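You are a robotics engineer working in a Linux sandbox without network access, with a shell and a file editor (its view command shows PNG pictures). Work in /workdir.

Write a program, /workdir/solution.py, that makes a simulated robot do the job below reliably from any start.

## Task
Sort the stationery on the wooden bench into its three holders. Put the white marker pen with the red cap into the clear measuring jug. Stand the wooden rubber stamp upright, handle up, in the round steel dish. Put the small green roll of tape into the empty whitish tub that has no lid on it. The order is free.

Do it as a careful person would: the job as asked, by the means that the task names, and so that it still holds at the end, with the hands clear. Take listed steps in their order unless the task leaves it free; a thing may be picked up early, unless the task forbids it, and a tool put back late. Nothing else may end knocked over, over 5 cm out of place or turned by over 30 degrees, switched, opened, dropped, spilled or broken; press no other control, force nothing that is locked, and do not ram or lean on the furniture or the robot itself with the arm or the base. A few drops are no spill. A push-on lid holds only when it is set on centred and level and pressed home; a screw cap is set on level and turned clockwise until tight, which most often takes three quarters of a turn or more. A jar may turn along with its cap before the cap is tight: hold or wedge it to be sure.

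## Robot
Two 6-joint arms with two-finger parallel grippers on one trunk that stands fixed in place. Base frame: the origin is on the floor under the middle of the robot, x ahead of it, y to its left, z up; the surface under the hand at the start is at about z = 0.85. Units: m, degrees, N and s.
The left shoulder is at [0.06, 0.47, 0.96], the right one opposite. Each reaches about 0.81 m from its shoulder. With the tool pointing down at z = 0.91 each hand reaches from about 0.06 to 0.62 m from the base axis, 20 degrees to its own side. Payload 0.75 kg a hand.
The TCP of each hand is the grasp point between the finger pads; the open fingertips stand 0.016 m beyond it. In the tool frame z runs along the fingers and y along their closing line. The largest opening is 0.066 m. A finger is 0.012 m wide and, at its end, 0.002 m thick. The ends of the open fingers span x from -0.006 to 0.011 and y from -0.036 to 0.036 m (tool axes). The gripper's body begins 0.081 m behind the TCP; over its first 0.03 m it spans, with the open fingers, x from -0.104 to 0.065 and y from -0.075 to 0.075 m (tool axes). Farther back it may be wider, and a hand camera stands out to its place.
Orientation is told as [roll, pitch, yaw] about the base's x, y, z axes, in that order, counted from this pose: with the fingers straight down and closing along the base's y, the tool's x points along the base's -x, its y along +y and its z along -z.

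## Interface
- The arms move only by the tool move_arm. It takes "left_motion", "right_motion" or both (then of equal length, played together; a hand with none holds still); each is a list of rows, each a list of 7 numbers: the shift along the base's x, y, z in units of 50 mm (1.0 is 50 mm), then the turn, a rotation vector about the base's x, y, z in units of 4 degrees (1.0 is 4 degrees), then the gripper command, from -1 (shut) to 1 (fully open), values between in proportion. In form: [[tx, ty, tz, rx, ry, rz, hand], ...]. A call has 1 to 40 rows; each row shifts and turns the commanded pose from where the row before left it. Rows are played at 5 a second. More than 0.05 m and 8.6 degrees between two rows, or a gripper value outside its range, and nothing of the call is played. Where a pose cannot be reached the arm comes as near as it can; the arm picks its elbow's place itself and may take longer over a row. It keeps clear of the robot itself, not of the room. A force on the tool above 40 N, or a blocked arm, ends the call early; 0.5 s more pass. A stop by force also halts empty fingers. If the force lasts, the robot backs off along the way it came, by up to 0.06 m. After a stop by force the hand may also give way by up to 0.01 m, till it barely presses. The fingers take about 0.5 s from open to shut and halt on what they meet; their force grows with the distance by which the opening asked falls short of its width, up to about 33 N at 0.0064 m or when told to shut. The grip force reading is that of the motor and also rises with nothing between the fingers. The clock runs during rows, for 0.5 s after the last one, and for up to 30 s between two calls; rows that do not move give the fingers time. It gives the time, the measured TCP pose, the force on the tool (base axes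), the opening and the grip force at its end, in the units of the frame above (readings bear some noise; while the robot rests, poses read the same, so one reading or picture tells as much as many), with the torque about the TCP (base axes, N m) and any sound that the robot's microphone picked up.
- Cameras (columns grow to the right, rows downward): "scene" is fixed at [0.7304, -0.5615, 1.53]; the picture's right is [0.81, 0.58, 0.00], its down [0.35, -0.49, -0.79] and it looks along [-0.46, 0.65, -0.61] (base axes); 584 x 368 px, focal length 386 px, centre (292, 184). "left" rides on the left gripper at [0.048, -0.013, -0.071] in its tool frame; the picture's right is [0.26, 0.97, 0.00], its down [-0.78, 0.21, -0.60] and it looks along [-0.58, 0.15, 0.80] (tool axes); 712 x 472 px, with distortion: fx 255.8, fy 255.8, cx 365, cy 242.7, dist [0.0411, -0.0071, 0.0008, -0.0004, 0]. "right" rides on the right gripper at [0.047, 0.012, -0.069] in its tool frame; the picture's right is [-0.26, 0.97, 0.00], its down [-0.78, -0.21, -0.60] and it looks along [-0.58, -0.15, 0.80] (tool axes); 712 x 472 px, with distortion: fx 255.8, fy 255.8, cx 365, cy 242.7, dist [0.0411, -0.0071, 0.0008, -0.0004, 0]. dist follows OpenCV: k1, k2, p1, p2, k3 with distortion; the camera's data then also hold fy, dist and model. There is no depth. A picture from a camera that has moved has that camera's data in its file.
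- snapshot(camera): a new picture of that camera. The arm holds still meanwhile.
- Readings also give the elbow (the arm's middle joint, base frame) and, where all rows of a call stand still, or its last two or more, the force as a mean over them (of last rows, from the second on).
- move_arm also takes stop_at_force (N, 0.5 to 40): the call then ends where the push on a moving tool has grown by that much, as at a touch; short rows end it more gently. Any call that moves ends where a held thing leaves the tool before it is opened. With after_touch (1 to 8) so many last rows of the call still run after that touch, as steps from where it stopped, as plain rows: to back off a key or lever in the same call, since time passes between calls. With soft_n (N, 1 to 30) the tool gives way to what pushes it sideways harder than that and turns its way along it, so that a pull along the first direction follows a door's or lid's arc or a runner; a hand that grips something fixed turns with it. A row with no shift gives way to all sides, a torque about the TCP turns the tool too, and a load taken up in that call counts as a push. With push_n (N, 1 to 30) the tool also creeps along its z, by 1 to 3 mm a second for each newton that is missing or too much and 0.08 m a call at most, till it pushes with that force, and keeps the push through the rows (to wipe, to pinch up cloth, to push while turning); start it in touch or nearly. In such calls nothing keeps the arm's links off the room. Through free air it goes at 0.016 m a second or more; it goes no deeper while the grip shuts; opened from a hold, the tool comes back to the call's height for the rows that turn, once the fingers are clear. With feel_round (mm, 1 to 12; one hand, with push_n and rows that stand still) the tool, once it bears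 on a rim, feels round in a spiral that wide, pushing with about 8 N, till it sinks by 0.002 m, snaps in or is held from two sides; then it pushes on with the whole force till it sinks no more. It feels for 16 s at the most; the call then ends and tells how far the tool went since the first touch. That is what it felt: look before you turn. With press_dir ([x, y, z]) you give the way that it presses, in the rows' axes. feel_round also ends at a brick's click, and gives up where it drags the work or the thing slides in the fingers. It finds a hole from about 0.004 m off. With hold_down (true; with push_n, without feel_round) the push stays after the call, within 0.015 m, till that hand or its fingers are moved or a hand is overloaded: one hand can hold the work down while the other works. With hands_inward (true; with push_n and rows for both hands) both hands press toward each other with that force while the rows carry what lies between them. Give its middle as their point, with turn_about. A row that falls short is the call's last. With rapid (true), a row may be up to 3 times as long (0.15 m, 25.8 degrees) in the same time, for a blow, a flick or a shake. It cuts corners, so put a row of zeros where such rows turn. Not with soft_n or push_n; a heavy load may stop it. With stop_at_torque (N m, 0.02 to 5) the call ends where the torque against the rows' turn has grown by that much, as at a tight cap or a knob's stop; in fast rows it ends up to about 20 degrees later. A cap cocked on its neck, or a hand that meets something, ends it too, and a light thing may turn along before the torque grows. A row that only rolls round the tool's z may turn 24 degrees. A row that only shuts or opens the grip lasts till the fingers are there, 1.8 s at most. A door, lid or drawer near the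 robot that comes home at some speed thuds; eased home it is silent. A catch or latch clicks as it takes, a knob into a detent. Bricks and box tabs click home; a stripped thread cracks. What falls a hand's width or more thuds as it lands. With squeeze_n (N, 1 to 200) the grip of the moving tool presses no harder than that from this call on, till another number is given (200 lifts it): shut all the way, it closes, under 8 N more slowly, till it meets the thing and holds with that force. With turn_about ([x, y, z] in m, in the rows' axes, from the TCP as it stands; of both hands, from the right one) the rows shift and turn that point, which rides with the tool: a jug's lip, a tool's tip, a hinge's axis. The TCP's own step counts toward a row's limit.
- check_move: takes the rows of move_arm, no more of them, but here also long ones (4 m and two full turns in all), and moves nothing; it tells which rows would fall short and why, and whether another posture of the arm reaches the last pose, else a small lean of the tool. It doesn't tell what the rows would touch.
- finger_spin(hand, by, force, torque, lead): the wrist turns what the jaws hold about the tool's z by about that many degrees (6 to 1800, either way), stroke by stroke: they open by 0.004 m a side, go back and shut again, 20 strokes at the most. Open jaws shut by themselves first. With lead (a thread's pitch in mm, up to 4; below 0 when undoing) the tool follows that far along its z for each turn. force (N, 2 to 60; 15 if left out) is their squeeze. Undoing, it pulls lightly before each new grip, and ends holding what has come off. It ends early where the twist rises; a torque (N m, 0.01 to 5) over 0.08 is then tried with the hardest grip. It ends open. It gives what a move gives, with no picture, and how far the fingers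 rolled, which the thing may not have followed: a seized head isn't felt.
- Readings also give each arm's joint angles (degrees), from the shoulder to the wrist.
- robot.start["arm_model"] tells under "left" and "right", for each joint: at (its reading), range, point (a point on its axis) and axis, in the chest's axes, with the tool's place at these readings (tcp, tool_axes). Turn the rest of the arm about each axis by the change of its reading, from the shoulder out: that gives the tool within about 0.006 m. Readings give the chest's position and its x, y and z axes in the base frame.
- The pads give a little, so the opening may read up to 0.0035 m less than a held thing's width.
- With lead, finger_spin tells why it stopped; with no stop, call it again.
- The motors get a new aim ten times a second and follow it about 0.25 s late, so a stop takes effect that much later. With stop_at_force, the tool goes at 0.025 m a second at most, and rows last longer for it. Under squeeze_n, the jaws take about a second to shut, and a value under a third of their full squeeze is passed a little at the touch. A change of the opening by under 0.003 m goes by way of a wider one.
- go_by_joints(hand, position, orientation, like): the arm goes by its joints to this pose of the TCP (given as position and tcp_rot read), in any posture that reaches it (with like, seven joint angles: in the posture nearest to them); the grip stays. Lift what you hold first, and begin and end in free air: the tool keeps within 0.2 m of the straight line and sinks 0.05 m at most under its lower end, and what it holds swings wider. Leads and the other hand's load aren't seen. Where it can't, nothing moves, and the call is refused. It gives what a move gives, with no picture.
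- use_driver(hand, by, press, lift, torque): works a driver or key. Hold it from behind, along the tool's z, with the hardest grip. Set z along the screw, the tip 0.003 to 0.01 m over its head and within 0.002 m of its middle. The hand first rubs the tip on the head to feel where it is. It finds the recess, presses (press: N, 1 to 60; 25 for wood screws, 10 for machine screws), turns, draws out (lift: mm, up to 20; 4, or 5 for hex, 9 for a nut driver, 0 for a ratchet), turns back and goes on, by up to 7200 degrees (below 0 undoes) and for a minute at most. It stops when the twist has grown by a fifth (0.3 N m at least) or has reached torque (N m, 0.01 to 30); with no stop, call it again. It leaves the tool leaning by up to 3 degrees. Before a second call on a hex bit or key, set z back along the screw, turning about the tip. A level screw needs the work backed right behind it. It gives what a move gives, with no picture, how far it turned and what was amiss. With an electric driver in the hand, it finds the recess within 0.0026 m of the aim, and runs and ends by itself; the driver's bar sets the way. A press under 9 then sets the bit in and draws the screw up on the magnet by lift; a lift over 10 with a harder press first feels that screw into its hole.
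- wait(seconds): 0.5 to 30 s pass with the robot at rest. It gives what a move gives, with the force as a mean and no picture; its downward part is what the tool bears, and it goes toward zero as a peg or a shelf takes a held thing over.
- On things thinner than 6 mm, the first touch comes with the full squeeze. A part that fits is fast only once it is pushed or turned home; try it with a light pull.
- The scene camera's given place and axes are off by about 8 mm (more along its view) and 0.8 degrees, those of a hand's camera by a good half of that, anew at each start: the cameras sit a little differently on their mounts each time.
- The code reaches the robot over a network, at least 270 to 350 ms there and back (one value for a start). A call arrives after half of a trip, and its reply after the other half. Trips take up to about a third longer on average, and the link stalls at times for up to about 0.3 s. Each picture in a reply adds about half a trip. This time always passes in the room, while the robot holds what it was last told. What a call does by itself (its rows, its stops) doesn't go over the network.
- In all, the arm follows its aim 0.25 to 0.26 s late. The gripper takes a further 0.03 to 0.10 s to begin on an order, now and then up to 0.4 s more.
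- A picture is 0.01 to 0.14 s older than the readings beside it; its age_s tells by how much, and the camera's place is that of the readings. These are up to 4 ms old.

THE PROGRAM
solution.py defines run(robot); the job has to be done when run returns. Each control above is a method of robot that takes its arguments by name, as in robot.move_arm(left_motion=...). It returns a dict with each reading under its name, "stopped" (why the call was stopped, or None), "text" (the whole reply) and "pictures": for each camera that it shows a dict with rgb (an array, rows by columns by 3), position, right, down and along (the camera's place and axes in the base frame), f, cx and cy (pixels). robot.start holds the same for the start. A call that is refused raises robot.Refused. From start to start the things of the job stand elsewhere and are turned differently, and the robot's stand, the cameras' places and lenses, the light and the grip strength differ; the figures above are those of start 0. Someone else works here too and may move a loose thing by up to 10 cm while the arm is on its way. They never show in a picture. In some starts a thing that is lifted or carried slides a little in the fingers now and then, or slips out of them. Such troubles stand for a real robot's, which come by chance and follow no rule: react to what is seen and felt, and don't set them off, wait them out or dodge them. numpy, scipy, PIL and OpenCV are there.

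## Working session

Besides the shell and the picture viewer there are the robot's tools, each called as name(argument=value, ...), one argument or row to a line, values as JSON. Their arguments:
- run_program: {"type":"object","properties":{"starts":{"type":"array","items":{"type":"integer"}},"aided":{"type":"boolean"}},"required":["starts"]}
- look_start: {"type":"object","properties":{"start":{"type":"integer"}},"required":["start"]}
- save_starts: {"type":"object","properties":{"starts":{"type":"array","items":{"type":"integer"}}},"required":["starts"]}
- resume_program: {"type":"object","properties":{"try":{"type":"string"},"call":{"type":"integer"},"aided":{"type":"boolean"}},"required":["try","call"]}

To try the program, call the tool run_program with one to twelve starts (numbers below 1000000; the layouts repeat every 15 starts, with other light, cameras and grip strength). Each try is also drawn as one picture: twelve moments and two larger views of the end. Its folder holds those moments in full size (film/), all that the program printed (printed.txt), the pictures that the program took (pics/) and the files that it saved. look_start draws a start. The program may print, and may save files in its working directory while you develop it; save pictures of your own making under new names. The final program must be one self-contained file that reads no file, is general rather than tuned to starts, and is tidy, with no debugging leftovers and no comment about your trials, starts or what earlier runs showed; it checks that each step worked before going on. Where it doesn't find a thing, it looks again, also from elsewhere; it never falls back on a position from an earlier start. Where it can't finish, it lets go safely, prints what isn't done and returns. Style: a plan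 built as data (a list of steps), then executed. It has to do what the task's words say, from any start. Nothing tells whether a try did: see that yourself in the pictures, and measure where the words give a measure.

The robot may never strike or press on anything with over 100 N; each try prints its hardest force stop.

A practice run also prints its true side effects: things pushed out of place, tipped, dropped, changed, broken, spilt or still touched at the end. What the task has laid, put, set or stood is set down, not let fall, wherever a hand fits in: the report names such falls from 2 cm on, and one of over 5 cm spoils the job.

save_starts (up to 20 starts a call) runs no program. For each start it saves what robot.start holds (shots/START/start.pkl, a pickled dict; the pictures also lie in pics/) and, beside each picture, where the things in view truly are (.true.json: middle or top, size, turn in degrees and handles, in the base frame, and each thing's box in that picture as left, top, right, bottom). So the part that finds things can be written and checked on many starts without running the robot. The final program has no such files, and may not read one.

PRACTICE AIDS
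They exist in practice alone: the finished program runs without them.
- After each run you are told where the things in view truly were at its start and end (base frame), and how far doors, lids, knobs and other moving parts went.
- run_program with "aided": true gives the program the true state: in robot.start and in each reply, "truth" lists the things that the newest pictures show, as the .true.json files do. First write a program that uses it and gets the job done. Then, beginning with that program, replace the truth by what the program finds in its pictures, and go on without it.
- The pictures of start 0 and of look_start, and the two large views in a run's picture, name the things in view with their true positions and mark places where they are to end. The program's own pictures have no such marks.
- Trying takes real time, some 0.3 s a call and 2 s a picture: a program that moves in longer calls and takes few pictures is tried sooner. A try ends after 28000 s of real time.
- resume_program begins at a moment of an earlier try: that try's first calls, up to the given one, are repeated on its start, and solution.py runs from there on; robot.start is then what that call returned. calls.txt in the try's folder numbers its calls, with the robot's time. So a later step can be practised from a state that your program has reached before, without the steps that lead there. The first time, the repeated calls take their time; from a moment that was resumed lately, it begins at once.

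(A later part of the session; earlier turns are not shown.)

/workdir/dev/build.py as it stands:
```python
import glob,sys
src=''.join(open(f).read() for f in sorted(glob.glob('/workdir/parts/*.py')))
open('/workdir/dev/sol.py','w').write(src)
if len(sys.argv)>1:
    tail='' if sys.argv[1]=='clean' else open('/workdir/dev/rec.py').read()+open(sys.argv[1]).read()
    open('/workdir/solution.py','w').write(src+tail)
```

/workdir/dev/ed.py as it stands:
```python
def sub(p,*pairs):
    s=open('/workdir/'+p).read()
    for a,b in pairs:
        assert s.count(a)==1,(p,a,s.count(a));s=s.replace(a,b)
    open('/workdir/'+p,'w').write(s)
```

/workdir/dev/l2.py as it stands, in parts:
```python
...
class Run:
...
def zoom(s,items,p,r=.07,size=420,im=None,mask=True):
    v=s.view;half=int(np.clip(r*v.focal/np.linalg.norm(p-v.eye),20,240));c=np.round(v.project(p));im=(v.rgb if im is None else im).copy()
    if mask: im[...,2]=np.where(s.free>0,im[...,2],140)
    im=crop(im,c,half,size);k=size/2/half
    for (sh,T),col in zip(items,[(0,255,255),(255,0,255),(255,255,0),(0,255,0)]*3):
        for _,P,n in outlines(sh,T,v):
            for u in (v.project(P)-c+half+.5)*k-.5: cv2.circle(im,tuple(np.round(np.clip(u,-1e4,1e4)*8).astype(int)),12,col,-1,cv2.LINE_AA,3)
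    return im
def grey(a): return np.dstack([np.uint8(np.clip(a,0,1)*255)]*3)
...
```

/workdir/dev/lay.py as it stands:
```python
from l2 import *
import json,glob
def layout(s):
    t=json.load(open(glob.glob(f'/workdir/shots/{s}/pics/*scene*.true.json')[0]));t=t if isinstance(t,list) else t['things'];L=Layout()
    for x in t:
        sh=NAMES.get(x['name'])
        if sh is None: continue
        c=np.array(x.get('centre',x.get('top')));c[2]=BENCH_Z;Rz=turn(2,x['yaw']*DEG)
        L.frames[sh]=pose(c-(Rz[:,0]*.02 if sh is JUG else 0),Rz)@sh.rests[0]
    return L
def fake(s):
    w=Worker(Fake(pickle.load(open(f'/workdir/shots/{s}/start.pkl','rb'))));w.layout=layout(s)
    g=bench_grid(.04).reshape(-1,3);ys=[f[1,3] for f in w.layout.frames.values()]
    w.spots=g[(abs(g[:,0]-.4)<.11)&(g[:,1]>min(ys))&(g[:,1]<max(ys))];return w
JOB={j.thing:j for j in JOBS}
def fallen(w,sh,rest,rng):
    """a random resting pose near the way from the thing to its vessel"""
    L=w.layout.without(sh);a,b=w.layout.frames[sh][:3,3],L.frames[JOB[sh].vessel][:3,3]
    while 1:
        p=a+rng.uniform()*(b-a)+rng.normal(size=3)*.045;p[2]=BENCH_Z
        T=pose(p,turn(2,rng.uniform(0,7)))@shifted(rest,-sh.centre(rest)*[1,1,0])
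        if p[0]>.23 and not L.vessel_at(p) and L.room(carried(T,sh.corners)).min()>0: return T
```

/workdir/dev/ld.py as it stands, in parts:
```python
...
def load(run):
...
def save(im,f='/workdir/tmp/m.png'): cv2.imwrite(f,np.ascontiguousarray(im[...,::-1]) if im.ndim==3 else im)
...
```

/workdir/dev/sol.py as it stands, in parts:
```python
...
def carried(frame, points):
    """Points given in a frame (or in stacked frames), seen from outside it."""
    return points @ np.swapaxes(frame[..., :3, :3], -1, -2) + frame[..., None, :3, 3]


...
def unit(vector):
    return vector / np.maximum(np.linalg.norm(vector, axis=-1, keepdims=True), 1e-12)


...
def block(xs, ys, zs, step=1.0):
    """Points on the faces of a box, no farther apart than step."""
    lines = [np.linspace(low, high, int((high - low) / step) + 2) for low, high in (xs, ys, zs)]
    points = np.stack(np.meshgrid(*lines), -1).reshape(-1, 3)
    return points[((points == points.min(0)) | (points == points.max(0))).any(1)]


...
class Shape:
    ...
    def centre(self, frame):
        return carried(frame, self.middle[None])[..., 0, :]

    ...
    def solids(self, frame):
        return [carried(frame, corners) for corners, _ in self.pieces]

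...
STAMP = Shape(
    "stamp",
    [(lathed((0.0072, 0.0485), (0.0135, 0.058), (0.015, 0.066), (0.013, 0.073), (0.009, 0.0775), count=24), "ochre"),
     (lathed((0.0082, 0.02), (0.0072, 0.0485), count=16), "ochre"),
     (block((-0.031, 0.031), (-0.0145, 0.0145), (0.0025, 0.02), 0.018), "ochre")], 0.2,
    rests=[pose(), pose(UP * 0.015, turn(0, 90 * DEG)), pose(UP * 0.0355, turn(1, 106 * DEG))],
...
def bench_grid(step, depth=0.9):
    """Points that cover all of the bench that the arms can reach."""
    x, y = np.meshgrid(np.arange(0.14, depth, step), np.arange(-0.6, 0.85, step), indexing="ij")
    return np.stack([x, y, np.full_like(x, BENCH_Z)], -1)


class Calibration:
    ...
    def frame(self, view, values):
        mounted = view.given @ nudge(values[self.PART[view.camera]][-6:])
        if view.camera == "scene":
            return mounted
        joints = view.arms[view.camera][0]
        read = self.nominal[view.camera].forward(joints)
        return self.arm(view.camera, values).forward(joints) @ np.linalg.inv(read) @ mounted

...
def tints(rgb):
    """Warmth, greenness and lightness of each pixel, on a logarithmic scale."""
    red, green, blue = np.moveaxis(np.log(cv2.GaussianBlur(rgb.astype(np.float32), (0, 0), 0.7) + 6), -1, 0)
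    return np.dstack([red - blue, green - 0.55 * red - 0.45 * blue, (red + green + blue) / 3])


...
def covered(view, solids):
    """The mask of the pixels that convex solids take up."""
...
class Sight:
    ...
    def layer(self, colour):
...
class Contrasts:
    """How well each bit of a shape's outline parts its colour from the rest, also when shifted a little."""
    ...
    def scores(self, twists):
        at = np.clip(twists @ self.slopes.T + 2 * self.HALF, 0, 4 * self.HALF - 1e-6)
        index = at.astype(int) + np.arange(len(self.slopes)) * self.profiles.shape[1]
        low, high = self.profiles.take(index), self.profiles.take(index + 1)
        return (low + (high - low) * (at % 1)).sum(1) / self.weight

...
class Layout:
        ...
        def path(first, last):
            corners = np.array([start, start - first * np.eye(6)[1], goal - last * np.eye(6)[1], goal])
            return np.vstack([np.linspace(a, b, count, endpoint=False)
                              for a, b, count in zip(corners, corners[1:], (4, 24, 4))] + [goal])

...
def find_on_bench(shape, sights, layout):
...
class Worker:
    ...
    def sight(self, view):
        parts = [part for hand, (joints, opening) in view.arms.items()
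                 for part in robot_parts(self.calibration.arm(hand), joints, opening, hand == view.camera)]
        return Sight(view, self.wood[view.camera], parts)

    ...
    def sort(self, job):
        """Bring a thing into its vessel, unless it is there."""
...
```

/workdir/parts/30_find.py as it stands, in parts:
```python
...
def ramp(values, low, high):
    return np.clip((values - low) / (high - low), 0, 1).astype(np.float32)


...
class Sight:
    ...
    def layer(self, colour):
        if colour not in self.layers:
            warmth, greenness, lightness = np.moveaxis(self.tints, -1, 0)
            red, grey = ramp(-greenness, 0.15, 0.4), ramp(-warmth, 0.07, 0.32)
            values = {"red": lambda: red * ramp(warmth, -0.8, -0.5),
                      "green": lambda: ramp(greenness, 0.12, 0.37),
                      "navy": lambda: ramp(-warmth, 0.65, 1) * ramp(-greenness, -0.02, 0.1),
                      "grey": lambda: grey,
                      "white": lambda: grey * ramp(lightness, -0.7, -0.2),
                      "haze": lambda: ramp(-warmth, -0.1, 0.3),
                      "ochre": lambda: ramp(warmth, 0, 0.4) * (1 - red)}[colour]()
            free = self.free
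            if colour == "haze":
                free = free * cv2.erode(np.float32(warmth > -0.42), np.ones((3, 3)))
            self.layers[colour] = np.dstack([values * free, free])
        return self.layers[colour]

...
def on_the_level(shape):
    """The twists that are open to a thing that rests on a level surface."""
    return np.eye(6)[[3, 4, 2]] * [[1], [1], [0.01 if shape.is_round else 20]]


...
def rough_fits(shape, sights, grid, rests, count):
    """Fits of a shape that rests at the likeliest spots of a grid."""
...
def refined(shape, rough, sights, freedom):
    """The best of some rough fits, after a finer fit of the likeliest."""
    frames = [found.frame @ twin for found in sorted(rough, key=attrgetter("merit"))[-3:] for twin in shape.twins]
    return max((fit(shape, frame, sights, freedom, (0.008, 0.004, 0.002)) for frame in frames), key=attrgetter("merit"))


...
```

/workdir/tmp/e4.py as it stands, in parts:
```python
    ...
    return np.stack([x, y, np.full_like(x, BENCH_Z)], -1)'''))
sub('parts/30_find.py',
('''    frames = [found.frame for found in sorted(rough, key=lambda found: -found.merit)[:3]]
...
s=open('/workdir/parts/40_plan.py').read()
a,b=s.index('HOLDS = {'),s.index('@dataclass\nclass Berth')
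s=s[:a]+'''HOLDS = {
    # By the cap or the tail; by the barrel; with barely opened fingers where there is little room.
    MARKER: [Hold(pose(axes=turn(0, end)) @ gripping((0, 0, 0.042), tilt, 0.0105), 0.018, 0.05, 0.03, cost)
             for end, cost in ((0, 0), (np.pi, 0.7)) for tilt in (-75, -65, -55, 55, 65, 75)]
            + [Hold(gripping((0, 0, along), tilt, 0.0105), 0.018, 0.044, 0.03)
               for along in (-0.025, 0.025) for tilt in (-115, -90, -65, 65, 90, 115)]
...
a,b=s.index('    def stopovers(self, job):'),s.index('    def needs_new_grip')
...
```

run_program(
  starts=[31,32,33,34,35,36],
  aided=true,
)

```text
start 31: the program ran to its end; ended at 1934 s after 675 calls; force stops 0; side effects: stamp tipped; stamp was dropped, not set down; picture: runs/017_start31/film.png
truly, at the start (base frame, m): marker pen middle [0.396, 0.193, 0.859], turned -89.0 degrees; sample jug middle [0.656, 0.241, 0.922], turned 163.0 degrees; tested stamp middle [0.308, 0.051, 0.889], turned -10.0 degrees; parts dish top [0.654, 0.045, 0.864], turned 169.0 degrees; insulating tape middle [0.339, -0.124, 0.859], turned -155.0 degrees; returns tub middle [0.49, -0.234, 0.9], turned -163.0 degrees
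truly, at the end (base frame, m): marker pen middle [0.628, 0.093, 0.894], turned -78.0 degrees; sample jug middle [0.656, 0.241, 0.922], turned 163.0 degrees; tested stamp middle [0.71, 0.003, 0.901], turned 143.0 degrees; parts dish top [0.654, 0.045, 0.864], turned 169.0 degrees; insulating tape middle [0.501, -0.233, 0.863], turned -54.0 degrees; returns tub middle [0.49, -0.234, 0.9], turned -163.0 degrees
truly, parts that move: parts scale tare button slides from 0 (shut) to 2 (open) mm: -0 at the start, -0 to -0 on the way, -0 at the end; degreaser spray trigger turns from 0 (shut) to 20 (open) degrees: -0 at the start, -0 to -0 on the way, -0 at the end
sort the stamp into the dish failed: injected drop
sort the stamp into the dish failed: no hand can take the stamp into the dish
sort the stamp into the dish failed: no hand can take the stamp into the dish
sort the tape into the tub failed: injected drop
sort the marker into the jug failed: injected drop
sort the marker into the jug failed: no hand can take the marker into the jug
sort the marker into the jug failed: no hand can take the marker into the jug
sort the stamp into the dish failed: no hand can take the stamp into the dish
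sort the stamp into the dish failed: no hand can take the stamp into the dish
sort the stamp into the dish failed: no hand can take the stamp into the dish
sort the marker into the jug failed: no hand can take the marker into the jug
sort the marker into the jug failed: no hand can take the marker into the jug
sort the marker into the jug failed: no hand can take the marker into the jug
Not done: the stamp into the dish
Not confirmed: the tape into the tub
Not done: the marker into the jug

start 32: the program ran to its end; ended at 967 s after 396 calls; force stops 1, the hardest at 40 N; side effects: none; picture: runs/017_start32/film.png
truly, at the start (base frame, m): marker pen middle [0.285, 0.151, 0.859], turned -155.0 degrees; sample jug middle [0.515, 0.19, 0.922], turned 0.0 degrees; tested stamp middle [0.441, -0.024, 0.889], turned 56.0 degrees; parts dish top [0.568, 0.024, 0.864], turned 87.0 degrees; insulating tape middle [0.264, -0.105, 0.859], turned 114.0 degrees; returns tub middle [0.516, -0.14, 0.9], turned -170.0 degrees
truly, at the end (base frame, m): marker pen middle [0.503, 0.178, 0.914], turned 105.0 degrees; sample jug middle [0.515, 0.19, 0.922], turned 0.0 degrees; tested stamp middle [0.57, 0.025, 0.903], turned -68.0 degrees; parts dish top [0.568, 0.024, 0.864], turned 87.0 degrees; returns tub middle [0.516, -0.14, 0.9], turned -170.0 degrees
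truly, parts that move: parts scale tare button slides from 0 (shut) to 2 (open) mm: -0 at the start, -0 to -0 on the way, -0 at the end; degreaser spray trigger turns from 0 (shut) to 20 (open) degrees: -0 at the start, -0 to -0 on the way, -0 at the end
sort the stamp into the dish failed: the right arm stopped: stopped in row 8 (right hand): the held thing left the tool; the commanded pose is now the measured one
sort the stamp into the dish failed: the right arm stopped: stopped in row 3 (right hand): the force on the tool passed its limit at 40 N (the readings are from after the stop); the commanded pose is now the measured one
sort the tape into the tub failed: injected drop
sort the marker into the jug failed: injected drop
Done: the stamp into the dish
Done: the tape into the tub
Done: the marker into the jug

start 33: the program ran to its end; ended at 1518 s after 555 calls; force stops 0; side effects: stamp tipped; stamp was dropped, not set down; picture: runs/017_start33/film.png
truly, at the start (base frame, m): marker pen middle [0.282, 0.278, 0.859], turned 147.0 degrees; sample jug middle [0.536, 0.161, 0.922], turned -15.0 degrees; tested stamp middle [0.36, 0.078, 0.889], turned 84.0 degrees; parts dish top [0.623, -0.046, 0.864], turned -1.0 degrees; insulating tape middle [0.253, -0.232, 0.859], turned 26.0 degrees; returns tub middle [0.436, -0.156, 0.9], turned -121.0 degrees
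truly, at the end (base frame, m): marker pen middle [0.527, 0.15, 0.916], turned 69.0 degrees; sample jug middle [0.536, 0.161, 0.922], turned -15.0 degrees; tested stamp middle [0.607, 0.096, 0.865], turned -175.0 degrees; parts dish top [0.623, -0.046, 0.864], turned -1.0 degrees; insulating tape middle [0.429, -0.154, 0.863], turned 120.0 degrees; returns tub middle [0.436, -0.157, 0.9], turned -121.0 degrees; parts scale tare button middle [0.564, 0.455, 0.869], slid to -0.0 (shut 0.0, open 0.002)
truly, parts that move: parts scale tare button slides from 0 (shut) to 2 (open) mm: -0 at the start, -0 to -0 on the way, -0 at the end; degreaser spray trigger turns from 0 (shut) to 20 (open) degrees: -0 at the start, -0 to -0 on the way, -0 at the end
sort the stamp into the dish failed: injected drop
sort the stamp into the dish failed: the stamp is not found
sort the stamp into the dish failed: the stamp is not found
sort the tape into the tub failed: injected drop
sort the marker into the jug failed: injected drop
sort the stamp into the dish failed: the stamp is not found
sort the stamp into the dish failed: the stamp is not found
sort the stamp into the dish failed: the stamp is not found
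Not done: the stamp into the dish
Done: the tape into the tub
Done: the marker into the jug

start 34: the program ran to its end; ended at 852 s after 349 calls; force stops 1, the hardest at 40 N; side effects: none; picture: runs/017_start34/film.png
truly, at the start (base frame, m): marker pen middle [0.308, 0.144, 0.859], turned 97.0 degrees; sample jug middle [0.579, 0.221, 0.922], turned 79.0 degrees; tested stamp middle [0.382, 0.133, 0.889], turned -67.0 degrees; parts dish top [0.572, -0.006, 0.864], turned -87.0 degrees; insulating tape middle [0.264, -0.177, 0.859], turned 102.0 degrees; returns tub middle [0.383, -0.214, 0.9], turned -91.0 degrees
truly, at the end (base frame, m): marker pen middle [0.583, 0.204, 0.909], turned -86.0 degrees; sample jug middle [0.579, 0.221, 0.922], turned 79.0 degrees; tested stamp middle [0.579, -0.005, 0.903], turned -90.0 degrees; parts dish top [0.572, -0.006, 0.864], turned -87.0 degrees; insulating tape middle [0.388, -0.211, 0.863], turned -170.0 degrees; returns tub middle [0.383, -0.214, 0.9], turned -91.0 degrees
truly, parts that move: parts scale tare button slides from 0 (shut) to 2 (open) mm: -0 at the start, -0 to -0 on the way, -0 at the end; degreaser spray trigger turns from 0 (shut) to 20 (open) degrees: -0 at the start, -0 to -0 on the way, -0 at the end
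sort the stamp into the dish failed: injected drop
sort the tape into the tub failed: injected drop
sort the marker into the jug failed: the left arm stopped: stopped in row 1 (left hand): the force on the tool passed its limit at 40 N (the readings are from after the stop); the commanded pose is now the measured one
sort the marker into the jug failed: injected drop
Done: the stamp into the dish
Done: the tape into the tub
Done: the marker into the jug

start 35: the program ran to its end; ended at 874 s after 365 calls; force stops 0; side effects: none; picture: runs/017_start35/film.png
truly, at the start (base frame, m): marker pen middle [0.242, 0.043, 0.859], turned -124.0 degrees; sample jug middle [0.539, 0.124, 0.922], turned 10.0 degrees; tested stamp middle [0.255, -0.062, 0.889], turned -2.0 degrees; parts dish top [0.635, -0.073, 0.864], turned -180.0 degrees; insulating tape middle [0.415, -0.255, 0.859], turned -130.0 degrees; returns tub middle [0.428, -0.039, 0.9], turned 92.0 degrees; parts scale tare button middle [0.564, 0.455, 0.869], slid to -0.0 (shut 0.0, open 0.002)
truly, at the end (base frame, m): marker pen middle [0.528, 0.122, 0.909], turned 169.0 degrees; sample jug middle [0.539, 0.124, 0.922], turned 10.0 degrees; tested stamp middle [0.629, -0.088, 0.903], turned -103.0 degrees; parts dish top [0.635, -0.073, 0.864], turned -180.0 degrees; insulating tape middle [0.436, -0.032, 0.863], turned -123.0 degrees; returns tub middle [0.433, -0.038, 0.9], turned 89.0 degrees
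truly, parts that move: parts scale tare button slides from 0 (shut) to 2 (open) mm: -0 at the start, -0 to -0 on the way, -0 at the end; degreaser spray trigger turns from 0 (shut) to 20 (open) degrees: -0 at the start, -0 to -0 on the way, -0 at the end
sort the stamp into the dish failed: injected drop
sort the tape into the tub failed: injected drop
sort the marker into the jug failed: injected drop
Done: the stamp into the dish
Done: the tape into the tub
Done: the marker into the jug

start 36: the program ran to its end; ended at 731 s after 302 calls; force stops 0; side effects: none; picture: runs/017_start36/film.png
truly, at the start (base frame, m): marker pen middle [0.32, 0.581, 0.859], turned 86.0 degrees; sample jug middle [0.599, 0.529, 0.922], turned -167.0 degrees; tested stamp middle [0.391, 0.296, 0.889], turned 131.0 degrees; parts dish top [0.659, 0.358, 0.864], turned -4.0 degrees; insulating tape middle [0.314, 0.106, 0.859], turned -11.0 degrees; returns tub middle [0.501, 0.069, 0.9], turned 92.0 degrees
truly, at the end (base frame, m): marker pen middle [0.612, 0.527, 0.908], turned -119.0 degrees; sample jug middle [0.599, 0.528, 0.922], turned -168.0 degrees; tested stamp middle [0.646, 0.342, 0.903], turned -133.0 degrees; parts dish top [0.659, 0.358, 0.864], turned -4.0 degrees; returns tub middle [0.501, 0.07, 0.9], turned 92.0 degrees
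truly, parts that move: top tool cabinet drawer slides from 0 (shut) to 375 (open) mm: 0 at the start, 0 to 0 on the way, 0 at the end; second tool cabinet drawer slides from 0 (shut) to 375 (open) mm: 0 at the start, 0 to 0 on the way, 0 at the end; parts scale tare button slides from 0 (shut) to 2 (open) mm: -0 at the start, -0 to -0 on the way, -0 at the end; degreaser spray trigger turns from 0 (shut) to 20 (open) degrees: -0 at the start, -0 to -0 on the way, -0 at the end
sort the stamp into the dish failed: injected drop
sort the tape into the tub failed: injected drop
sort the marker into the jug failed: injected drop
Done: the stamp into the dish
Done: the tape into the tub
Done: the marker into the jug
```

```bash
cd /workdir; for s in 31 32 33 34; do echo == $s; grep -E 'INJECT|TROUBLE|choose|NEW|find_in|locate (stamp|marker)' runs/017_start$s/trace.txt | grep -vE 'sort TROUBLE (inj|no hand)' | cut -c1-130 | head -$([ $s = 31 ] && echo 32 || echo 20); done
```

```text
== 31
  locate marker 0.62 seen 7.5 [394, 192, 859] err [-2, -1, 0] tilt 0
  locate stamp 0.38 seen 7.3 [305, 49, 850] err [-3, -2, 1] tilt 0
[31 86s] choose stamp left hold 3
[47 135s] INJECT stamp 0.85 [649, 50, 1047]
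  locate marker 0.57 seen 6.7 [394, 192, 859] err [-2, -2, 0] tilt 0
  locate stamp 0.17 seen 9.2 [677, 24, 886] err [-11, -10, -27] tilt 80
  find_in dish stamp 0.48 seen 4.0 tilt 81 err [-2, -4, -1] tilt 80
[89 250s] choose TROUBLE no hand can take the stamp into the dish
  locate marker 0.59 seen 7.1 [394, 192, 859] err [-2, -1, 0] tilt 0
  locate stamp 0.15 seen 11.1 [676, 24, 886] err [-8, -6, -27] tilt 80
  find_in dish stamp 0.49 seen 4.0 tilt 81 err [-1, -4, -1] tilt 80
[128 360s] choose TROUBLE no hand can take the stamp into the dish
  locate marker 0.61 seen 7.5 [394, 192, 859] err [-2, -1, 0] tilt 0
  locate stamp 0.14 seen 9.5 [676, 25, 886] err [-14, -11, -27] tilt 80
[160 449s] choose tape right hold 6
[175 485s] INJECT tape 1.00 [484, -254, 1008]
  locate marker 0.58 seen 6.7 [394, 192, 859] err [-2, -1, 0] tilt 0
  locate stamp 0.15 seen 9.3 [676, 25, 886] err [-21, -14, -27] tilt 80
  find_in tub tape 0.61 seen 1.0 tilt 11 
[218 604s] choose marker left hold 1
[234 644s] INJECT marker 0.61 [595, 188, 1125]
  locate marker 0.07 seen 10.0 [646, 187, 859] err [19, 94, -35] tilt 40
  locate stamp 0.18 seen 11.2 [675, 24, 886] err [-12, -10, -27] tilt 80
  find_in jug marker 0.10 seen 3.2 tilt 92 err [22, 91, -34] tilt 40
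  find_in tub marker 0.08 seen 2.1 tilt 146 err [-149, -340, 15] tilt 40
  find_in dish marker 0.43 seen 3.1 tilt 91 err [3, -3, -5] tilt 40
[292 808s] choose TROUBLE no hand can take the marker into the jug
  locate marker 0.08 seen 10.4 [643, 185, 859] err [15, 91, -35] tilt 40
  locate stamp 0.12 seen 9.5 [677, 24, 886] err [-19, -15, -27] tilt 80
  find_in jug marker 0.09 seen 3.2 tilt 95 err [22, 92, -35] tilt 40
  find_in tub marker 0.11 seen 2.2 tilt 145 err [-154, -339, 21] tilt 40
  find_in dish marker 0.44 seen 3.1 tilt 91 err [3, -2, -5] tilt 40
== 32
  locate marker 0.62 seen 6.5 [284, 150, 859] err [-2, -2, 0] tilt 0
  locate stamp 0.19 seen 7.6 [437, -25, 850] err [-4, -1, 1] tilt 0
[38 116s] choose stamp right hold 4
[53 139s] sort TROUBLE the right arm stopped: stopped in row 8 (right hand): the held thing left the tool; the commanded pose is n
  locate marker 0.59 seen 7.2 [284, 150, 859] err [-2, -2, 0] tilt 0
  locate stamp 0.17 seen 8.0 [408, 69, 865] err [-2, 2, 0] tilt 90
[94 255s] choose stamp left hold 19
[109 285s] NEW GRIP
[128 325s] choose stamp right hold 2
[145 361s] sort TROUBLE the right arm stopped: stopped in row 3 (right hand): the force on the tool passed its limit at 40 N (the 
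  locate marker 0.61 seen 5.3 [283, 150, 859] err [-2, -2, 0] tilt 0
  find_in dish stamp 0.39 seen 3.6 tilt 1 err [-4, -2, 1] tilt 0
[206 516s] choose tape right hold 6
[223 556s] INJECT tape 0.40 [358, -92, 1016]
  locate marker 0.62 seen 6.3 [284, 150, 859] err [-2, -2, 0] tilt 0
[258 648s] choose tape right hold 6
  find_in tub tape 0.66 seen 0.9 tilt 109 
[290 705s] choose marker left hold 3
[306 742s] INJECT marker 0.52 [391, 157, 1162]
  locate marker 0.58 seen 7.4 [343, 153, 859] err [-3, -1, 1] tilt 36
== 33
  locate marker 0.63 seen 7.1 [277, 278, 859] err [-5, 0, 0] tilt 0
  locate stamp 0.22 seen 7.0 [355, 79, 850] err [-5, 1, 1] tilt 0
[48 149s] choose stamp right hold 4
[64 185s] INJECT stamp 0.72 [533, 18, 1007]
  locate marker 0.60 seen 6.5 [278, 277, 859] err [-5, 0, 0] tilt 0
  locate stamp 0.10 seen 6.6 [601, 67, 865] err [-3, -69, 0] tilt 90
  find_in dish stamp 0.06 seen 3.5 tilt 67 err [-24, -130, 27] tilt 90
  find_in tub stamp 0.06 seen 1.9 tilt 61 err [-182, -227, 15] tilt 90
  find_in jug stamp 0.00 seen 4.0 tilt 51 err [-28, 54, 15] tilt 90
[122 346s] sort TROUBLE the stamp is not found
  locate marker 0.61 seen 7.8 [277, 278, 859] err [-5, 0, 0] tilt 0
  locate stamp 0.14 seen 9.1 [756, 187, 850] err [149, 91, 25] tilt 90
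  find_in dish stamp 0.06 seen 4.0 tilt 72 err [14, -103, 22] tilt 90
  find_in tub stamp 0.07 seen 1.7 tilt 3 err [-165, -300, 25] tilt 90
  find_in jug stamp 0.06 seen 4.0 tilt 82 err [-99, 41, 34] tilt 90
[177 503s] sort TROUBLE the stamp is not found
  locate marker 0.62 seen 7.1 [277, 278, 859] err [-5, 0, 0] tilt 0
  locate stamp 0.10 seen 8.1 [756, 69, 850] err [149, -27, 25] tilt 90
[217 619s] choose tape right hold 6
[232 645s] INJECT tape 0.86 [394, -168, 1015]
== 34
  locate marker 0.58 seen 7.5 [311, 140, 859] err [3, -4, 0] tilt 0
  locate stamp 0.37 seen 7.5 [385, 129, 850] err [3, -4, 1] tilt 0
[31 85s] choose stamp right hold 4
[46 128s] INJECT stamp 1.00 [581, -11, 984]
  locate marker 0.56 seen 7.4 [311, 140, 859] err [3, -4, 0] tilt 0
  locate stamp 0.13 seen 9.3 [585, -22, 850] err [6, -17, -13] tilt 0
  find_in dish stamp 0.25 seen 4.0 tilt 1 err [1, -4, 4] tilt 0
[95 258s] choose tape right hold 6
[110 282s] INJECT tape 0.36 [243, -171, 1013]
  locate marker 0.59 seen 6.9 [311, 140, 859] err [3, -3, 0] tilt 0
[152 393s] choose tape right hold 6
[169 422s] choose tape right hold 7
  find_in tub tape 0.59 seen 1.2 tilt 3 
[201 479s] choose marker left hold 3
[212 509s] set_opening TROUBLE the left arm stopped: stopped in row 1 (left hand): the force on the tool passed its limit at 40 N 
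[212 509s] sort TROUBLE the left arm stopped: stopped in row 1 (left hand): the force on the tool passed its limit at 40 N (the re
  locate marker 0.59 seen 7.2 [303, 180, 859] err [4, -3, 0] tilt 0
[245 599s] choose marker left hold 3
[260 634s] INJECT marker 0.44 [433, 189, 1066]
  locate marker 0.53 seen 7.2 [390, 44, 859] err [3, -5, 0] tilt 144
```

```bash
cd /workdir && python3 - <<'E'
import cv2,numpy as np
ims=[cv2.imread(f'runs/017_start{s}/film.png')[600:,:640] for s in (31,33)]
cv2.imwrite('tmp/m.png',np.hstack(ims))
E
```

```text
(no output)
```

View /workdir/tmp/m.png

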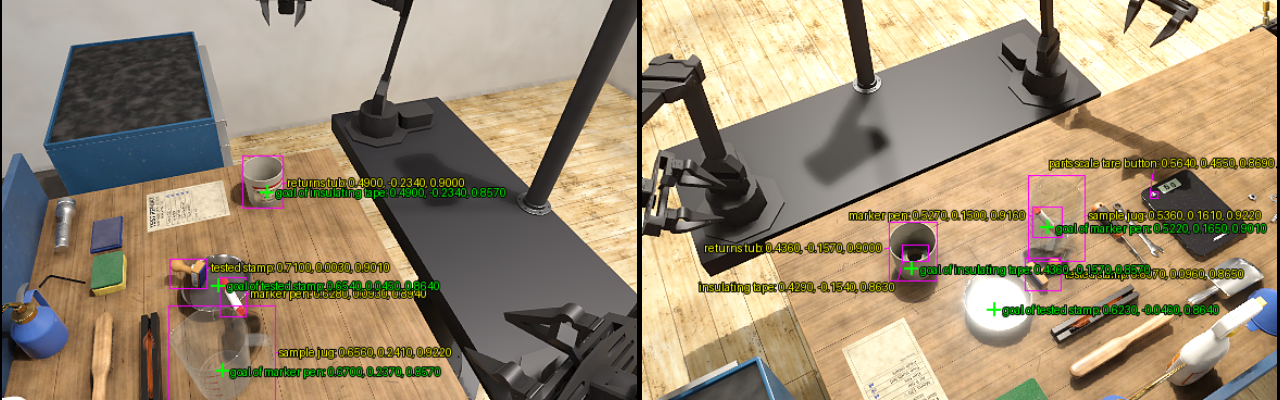

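```bash
cd /workdir && export OMP_NUM_THREADS=1 OPENBLAS_NUM_THREADS=1; for r in runs/01[67]_start*; do echo -n "${r#runs/}: "; head -6 $r/trace.txt | awk '{printf "%s %s  ",$2,$3}'; echo; done; cat > tmp/c6.py <<'E'
import sys,time;sys.path.insert(0,'/workdir/dev')
from lay import *
rows=[]
for run in sys.argv[1:]:
    R=Run(run);S=[R.sight(i) for i in sorted(R.V)[:13]];L=R.states[min(R.states)][0];T=L.frames[STAMP]
    sc=[(Contrasts(STAMP,T,[s],.004),s) for s in S];sc=[(c.scores(np.zeros((1,6)))[0],s) for c,s in sc if c.seen>.7]
    print(run,[(s.view.camera[0],round(float(c),2)) for c,s in sc],{k:v.round(2).tolist() for k,v in R.wood.items()})
    sc=sc[:5]+sc[-1:]
    rows.append(np.hstack([zoom(s,[],STAMP.centre(T),.065,210,mask=False) for c,s in sc]))
    rows.append(np.hstack([zoom(s,[],STAMP.centre(T),.065,210,im=grey(s.layer('ochre')[...,0]),mask=False) for c,s in sc]))
w=min(r.shape[1] for r in rows);save(np.vstack([r[:,:w] for r in rows]))
E
python3 tmp/c6.py 017_start32 017_start33
```

```text
016_start16: tub 0.51  dish 0.63  jug 0.30  tape 0.59  marker 0.57  stamp 0.33  
016_start17: tub 0.52  dish 0.58  jug 0.24  tape 0.61  marker 0.61  stamp 0.30  
016_start18: tub 0.56  dish 0.71  jug 0.32  tape 0.69  marker 0.70  stamp 0.32  
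016_start19: tub 0.56  dish 0.71  jug 0.33  tape 0.64  marker 0.62  stamp 0.38  
016_start20: tub 0.55  dish 0.70  jug 0.31  tape 0.68  marker 0.62  stamp 0.42  
016_start21: tub 0.54  dish 0.69  jug 0.28  tape 0.66  marker 0.51  stamp 0.46  
016_start22: tub 0.48  dish 0.65  jug 0.26  tape 0.62  marker 0.63  stamp 0.18  
016_start23: tub 0.56  dish 0.68  jug 0.22  tape 0.73  marker 0.56  stamp 0.38  
016_start24: tub 0.67  dish 0.67  jug 0.29  tape 0.64  marker 0.59  stamp 0.35  
016_start25: tub 0.52  dish 0.70  jug 0.30  tape 0.69  marker 0.57  stamp 0.24  
016_start26: tub 0.47  dish 0.62  jug 0.33  tape 0.66  marker 0.57  stamp 0.31  
016_start27: tub 0.51  dish 0.71  jug 0.31  tape 0.68  marker 0.68  stamp 0.34  
017_start31: tub 0.56  dish 0.69  jug 0.35  tape 0.63  marker 0.62  stamp 0.38  
017_start32: tub 0.52  dish 0.66  jug 0.28  tape 0.59  marker 0.62  stamp 0.19  
017_start33: tub 0.43  dish 0.62  jug 0.24  tape 0.60  marker 0.63  stamp 0.22  
017_start34: tub 0.54  dish 0.65  jug 0.30  tape 0.56  marker 0.58  stamp 0.37  
017_start35: tub 0.57  dish 0.65  jug 0.31  tape 0.69  marker 0.61  stamp 0.39  
017_start36: tub 0.52  dish 0.69  jug 0.27  tape 0.67  marker 0.49  stamp 0.48  
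017_start32 [('l', 0.19), ('l', 0.25), ('r', 0.08), ('r', 0.26), ('r', 0.19), ('r', -0.06), ('s', 0.25)] {'scene': [0.5699999928474426, 0.05000000074505806, 4.989999771118164], 'left': [0.550000011920929, 0.05000000074505806, 5.090000152587891], 'right': [0.5799999833106995, 0.05000000074505806, 5.179999828338623]}
017_start33 [('l', 0.02), ('l', 0.28), ('r', 0.22), ('r', 0.31), ('r', 0.23), ('r', 0.1), ('s', 0.23)] {'scene': [0.49000000953674316, 0.019999999552965164, 5.210000038146973], 'left': [0.5099999904632568, 0.03999999910593033, 5.150000095367432], 'right': [0.5, 0.029999999329447746, 5.190000057220459]}
```

View /workdir/tmp/m.png

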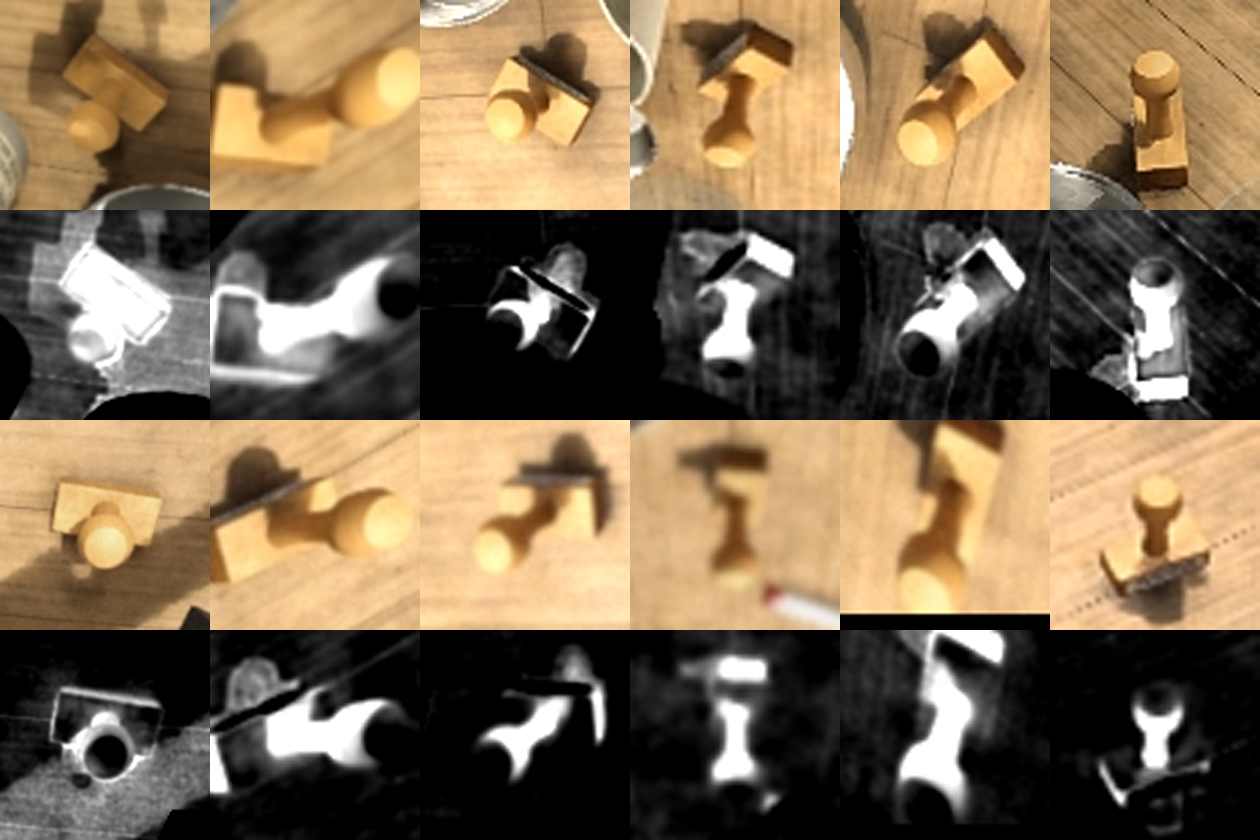

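```bash
cd /workdir && export OMP_NUM_THREADS=1 OPENBLAS_NUM_THREADS=1; cat > tmp/c7.py <<'E'
import sys,time,glob;sys.path.insert(0,'/workdir/dev')
from lay import *
runs=[r.split('/')[-1] for p in('009','016','017') for r in sorted(glob.glob(f'/workdir/runs/{p}_*'))]
D=[];rng=np.random.default_rng(0)
for k,run in enumerate(runs):
    R=Run(run);L=R.states[min(R.states)][0];T=L.frames[STAMP]
    for i in sorted(R.V)[:13]:
        s=R.sight(i);v=s.view
        if Contrasts(STAMP,T,[s],.004).seen<.7: continue
        m=covered(v,STAMP.solids(T));px=v.focal/np.linalg.norm(T[:3,3]-v.eye)/1000
        lab=cv2.dilate(covered(v,[carried(T,block((-.031,.031),(.0145,.0145),(0,.02)))]),np.ones((3,3))) if unit(v.eye-T[:3,3])@T[:3,1]>0 else 0
        K=lambda mm:np.ones((2*max(1,round(mm*px))+1,)*2)
        a=(cv2.erode(m,K(1.5))*(1-lab)*s.free)>0;b=((cv2.dilate(m,K(14))-cv2.dilate(m,K(3)))*s.free)>0
        wood=(abs(s.tints[...,0])<.4)&(abs(s.tints[...,1])<.12)&(s.free>0)
        for y,mask in((1,a),(0,b&(s.tints[...,0]>-.3))):
            idx=np.flatnonzero(mask)
            if len(idx)<10: continue
            idx=rng.choice(idx,150);t=s.tints.reshape(-1,3)[idx]
            D.append(np.column_stack([np.full(150,y),np.full(150,k),np.full(150,i),t,t+R.wood[v.camera],v.rgb.reshape(-1,3)[idx]]))
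np.save('/workdir/tmp/px.npy',np.vstack(D));print(len(runs),np.vstack(D).shape)
E
python3 tmp/c7.py; cat > tmp/c8.py <<'E'
import numpy as np,cv2
D=np.load('/workdir/tmp/px.npy');y=D[:,0]>0
def plot(a,b,ra,rb):
    im=np.zeros((420,420,3))
    for c,m in((2,y),(1,~y)):
        h=np.histogram2d(b[m],a[m],140,[rb,ra])[0][::-1];im[...,c]=cv2.resize(np.log1p(h)/np.log1p(h.max()),(420,420),interpolation=0)
    return np.uint8(im*255)
w,g,l=D[:,3:6].T;W,G,L=D[:,6:9].T
cv2.imwrite('/workdir/tmp/m.png',np.hstack([plot(l,w,(-2,.6),(-.4,1.2)),plot(L,w,(3,5.6),(-.4,1.2)),plot(l,g,(-2,.6),(-.1,.25))]))
E
python3 tmp/c8.py
```

```text
28 (55500, 12)
```

View /workdir/tmp/m.png

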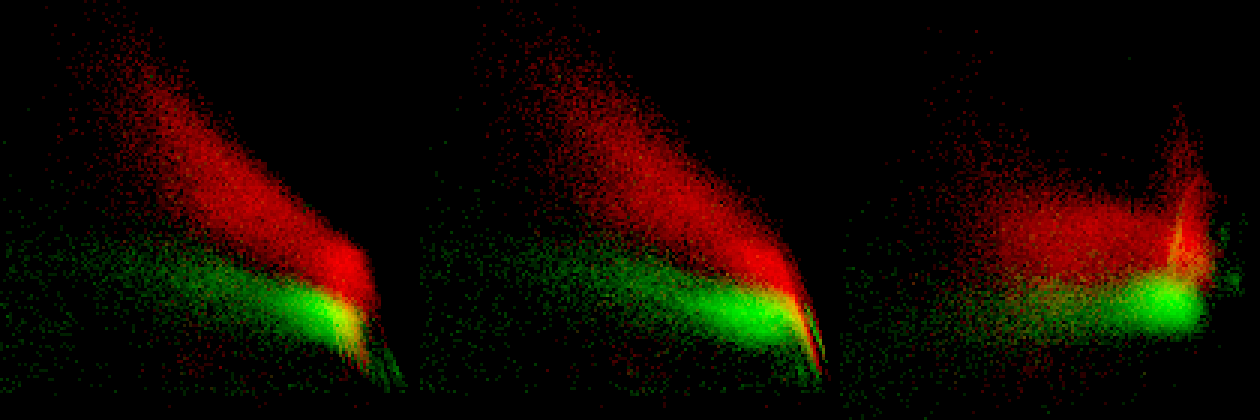

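```bash
cd /workdir && export OMP_NUM_THREADS=1 OPENBLAS_NUM_THREADS=1; cat > tmp/c9.py <<'E'
import numpy as np
from scipy.optimize import minimize
D=np.load('/workdir/tmp/px.npy');y=D[:,0]>0;w,g,l=D[:,3:6].T
def rep(n,f):
    per=[f[(D[:,1]==k)&y].mean()-f[(D[:,1]==k)&~y].mean() for k in range(28)]
    print(n,'stamp',f[y].mean().round(2),'wood',f[~y].mean().round(2),'sd',f[~y].std().round(2),'worst runs',np.sort(per)[:5].round(2))
r=lambda v,a,b:np.clip((v-a)/(b-a),0,1)
rep('old',r(w,0,.4))
X=np.column_stack([w,g,l,np.ones(len(w))])
p=minimize(lambda p:np.mean((1/(1+np.exp(-X@p))-y)**2),[10,10,1,-1]).x;print(p/p[0],p[0])
for a,b in((2,.15),(3,.2),(4,.2),(3,.25)):
    f=w+a*g+b*l;print(a,b,np.percentile(f[y],[5,25,50,75]).round(2),np.percentile(f[~y],[5,25,50,75,95]).round(2))
    for lo,hi in((0,.3),(.05,.3),(.05,.4)): rep(f'  {lo} {hi}',r(f,lo,hi))
E
python3 tmp/c9.py
```

```text
old stamp 0.67 wood 0.08 sd 0.14 worst runs [0.37 0.44 0.45 0.48 0.51]
[ 1.          2.91084369  0.2283269  -0.12745397] 58.70433833471712
2 0.15 [0.12 0.24 0.35 0.51] [-0.13 -0.04  0.    0.04  0.09]
  0 0.3 stamp 0.87 wood 0.08 sd 0.11 worst runs [0.61 0.65 0.68 0.72 0.72]
  0.05 0.3 stamp 0.85 wood 0.02 sd 0.08 worst runs [0.61 0.63 0.72 0.73 0.76]
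  0.05 0.4 stamp 0.75 wood 0.02 sd 0.06 worst runs [0.52 0.53 0.64 0.68 0.68]
3 0.2 [0.16 0.28 0.39 0.54] [-0.16 -0.05  0.    0.04  0.1 ]
  0 0.3 stamp 0.91 wood 0.08 sd 0.12 worst runs [0.7  0.71 0.75 0.79 0.8 ]
  0.05 0.3 stamp 0.9 wood 0.03 sd 0.08 worst runs [0.69 0.73 0.81 0.82 0.84]
  0.05 0.4 stamp 0.81 wood 0.02 sd 0.06 worst runs [0.58 0.61 0.71 0.75 0.75]
4 0.2 [0.18 0.32 0.43 0.6 ] [-0.18 -0.06 -0.    0.05  0.11]
  0 0.3 stamp 0.94 wood 0.09 sd 0.14 worst runs [0.74 0.79 0.79 0.81 0.81]
  0.05 0.3 stamp 0.93 wood 0.04 sd 0.1 worst runs [0.74 0.82 0.86 0.86 0.87]
  0.05 0.4 stamp 0.86 wood 0.03 sd 0.08 worst runs [0.64 0.7  0.78 0.79 0.81]
3 0.25 [0.15 0.28 0.38 0.52] [-0.18 -0.06 -0.    0.04  0.1 ]
  0 0.3 stamp 0.91 wood 0.08 sd 0.12 worst runs [0.7  0.72 0.76 0.78 0.81]
  0.05 0.3 stamp 0.9 wood 0.03 sd 0.08 worst runs [0.68 0.73 0.8  0.83 0.84]
  0.05 0.4 stamp 0.8 wood 0.02 sd 0.06 worst runs [0.57 0.61 0.7  0.74 0.75]
```

```bash
cd /workdir && export OMP_NUM_THREADS=1 OPENBLAS_NUM_THREADS=1 && python3 - <<'E'
import sys;sys.path.insert(0,'dev')
from ed import sub
sub('parts/30_find.py',
("""                      "ochre": lambda: ramp(warmth, 0, 0.4) * (1 - red)}[colour]()""",
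"""                      "ochre": lambda: (ramp(warmth + 3 * greenness + 0.2 * lightness, 0.02, 0.3)
                                        * (1 - red) * ramp(-greenness, -0.35, -0.2))}[colour]()"""))
E
python3 dev/build.py; cat > tmp/b11s.py <<'E'
import sys,time;sys.path.insert(0,'/workdir/dev')
from l2 import *
for run in sys.argv[1:]:
    R=Run(run);S=[R.sight(i) for i in sorted(R.V)[:13]];L=R.states[min(R.states)][0];sh=STAMP
    f=find_on_bench(sh,S,L);c=sh.centre(L.frames[sh])
    rough=[r for r in rough_fits(sh,S,bench_grid(.004,.8),sh.rests,6) if np.linalg.norm((sh.centre(r.frame)-c)[:2])>.09]
    g=refined(sh,rough,S,on_the_level(sh))
    print(run,f"{f.merit:.2f} d{1000*np.linalg.norm(sh.centre(f.frame)-c):.0f} / {g.merit:.2f} {sh.centre(g.frame)[:2].round(2)} {g.frame[2,2]:.1f}",flush=True)
E
(python3 tmp/b11s.py 012_start2 $(cd runs; ls -d 017_* 009_start{5,10}) > tmp/o1 & python3 tmp/b11s.py $(cd runs; ls -d 016_*) > tmp/o2; wait); cat tmp/o1 tmp/o2; python3 tmp/c6.py 017_start32 017_start33 >/dev/null
```

```text
012_start2 0.33 d1 / 0.16 [0.76 0.12] 1.0
009_start10 0.49 d1 / 0.09 [ 0.79 -0.12] -0.3
009_start5 0.47 d0 / 0.11 [ 0.8  -0.13] 0.0
017_start31 0.51 d0 / 0.07 [0.6  0.35] 0.0
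017_start32 0.42 d1 / 0.09 [ 0.79 -0.16] -0.3
017_start33 0.45 d0 / 0.09 [ 0.79 -0.11] 0.0
017_start34 0.51 d0 / 0.11 [ 0.81 -0.09] 0.0
017_start35 0.53 d0 / 0.11 [ 0.8  -0.13] 0.0
017_start36 0.62 d1 / 0.09 [0.83 0.21] 1.0
016_start16 0.46 d0 / 0.09 [0.57 0.38] 0.0
016_start17 0.49 d0 / 0.14 [ 0.28 -0.56] 1.0
016_start18 0.52 d1 / 0.11 [ 0.8  -0.12] 0.0
016_start19 0.54 d0 / 0.10 [ 0.81 -0.08] 0.0
016_start20 0.55 d0 / 0.12 [ 0.81 -0.12] 0.0
016_start21 0.58 d0 / 0.09 [0.82 0.21] 1.0
016_start22 0.42 d1 / 0.11 [ 0.8  -0.03] 0.0
016_start23 0.52 d1 / 0.12 [ 0.81 -0.17] 0.0
016_start24 0.51 d1 / 0.12 [ 0.8  -0.18] 0.0
016_start25 0.45 d1 / 0.09 [ 0.79 -0.11] 0.0
016_start26 0.51 d0 / 0.12 [ 0.81 -0.18] 0.0
016_start27 0.49 d0 / 0.08 [0.63 0.53] -0.3
```

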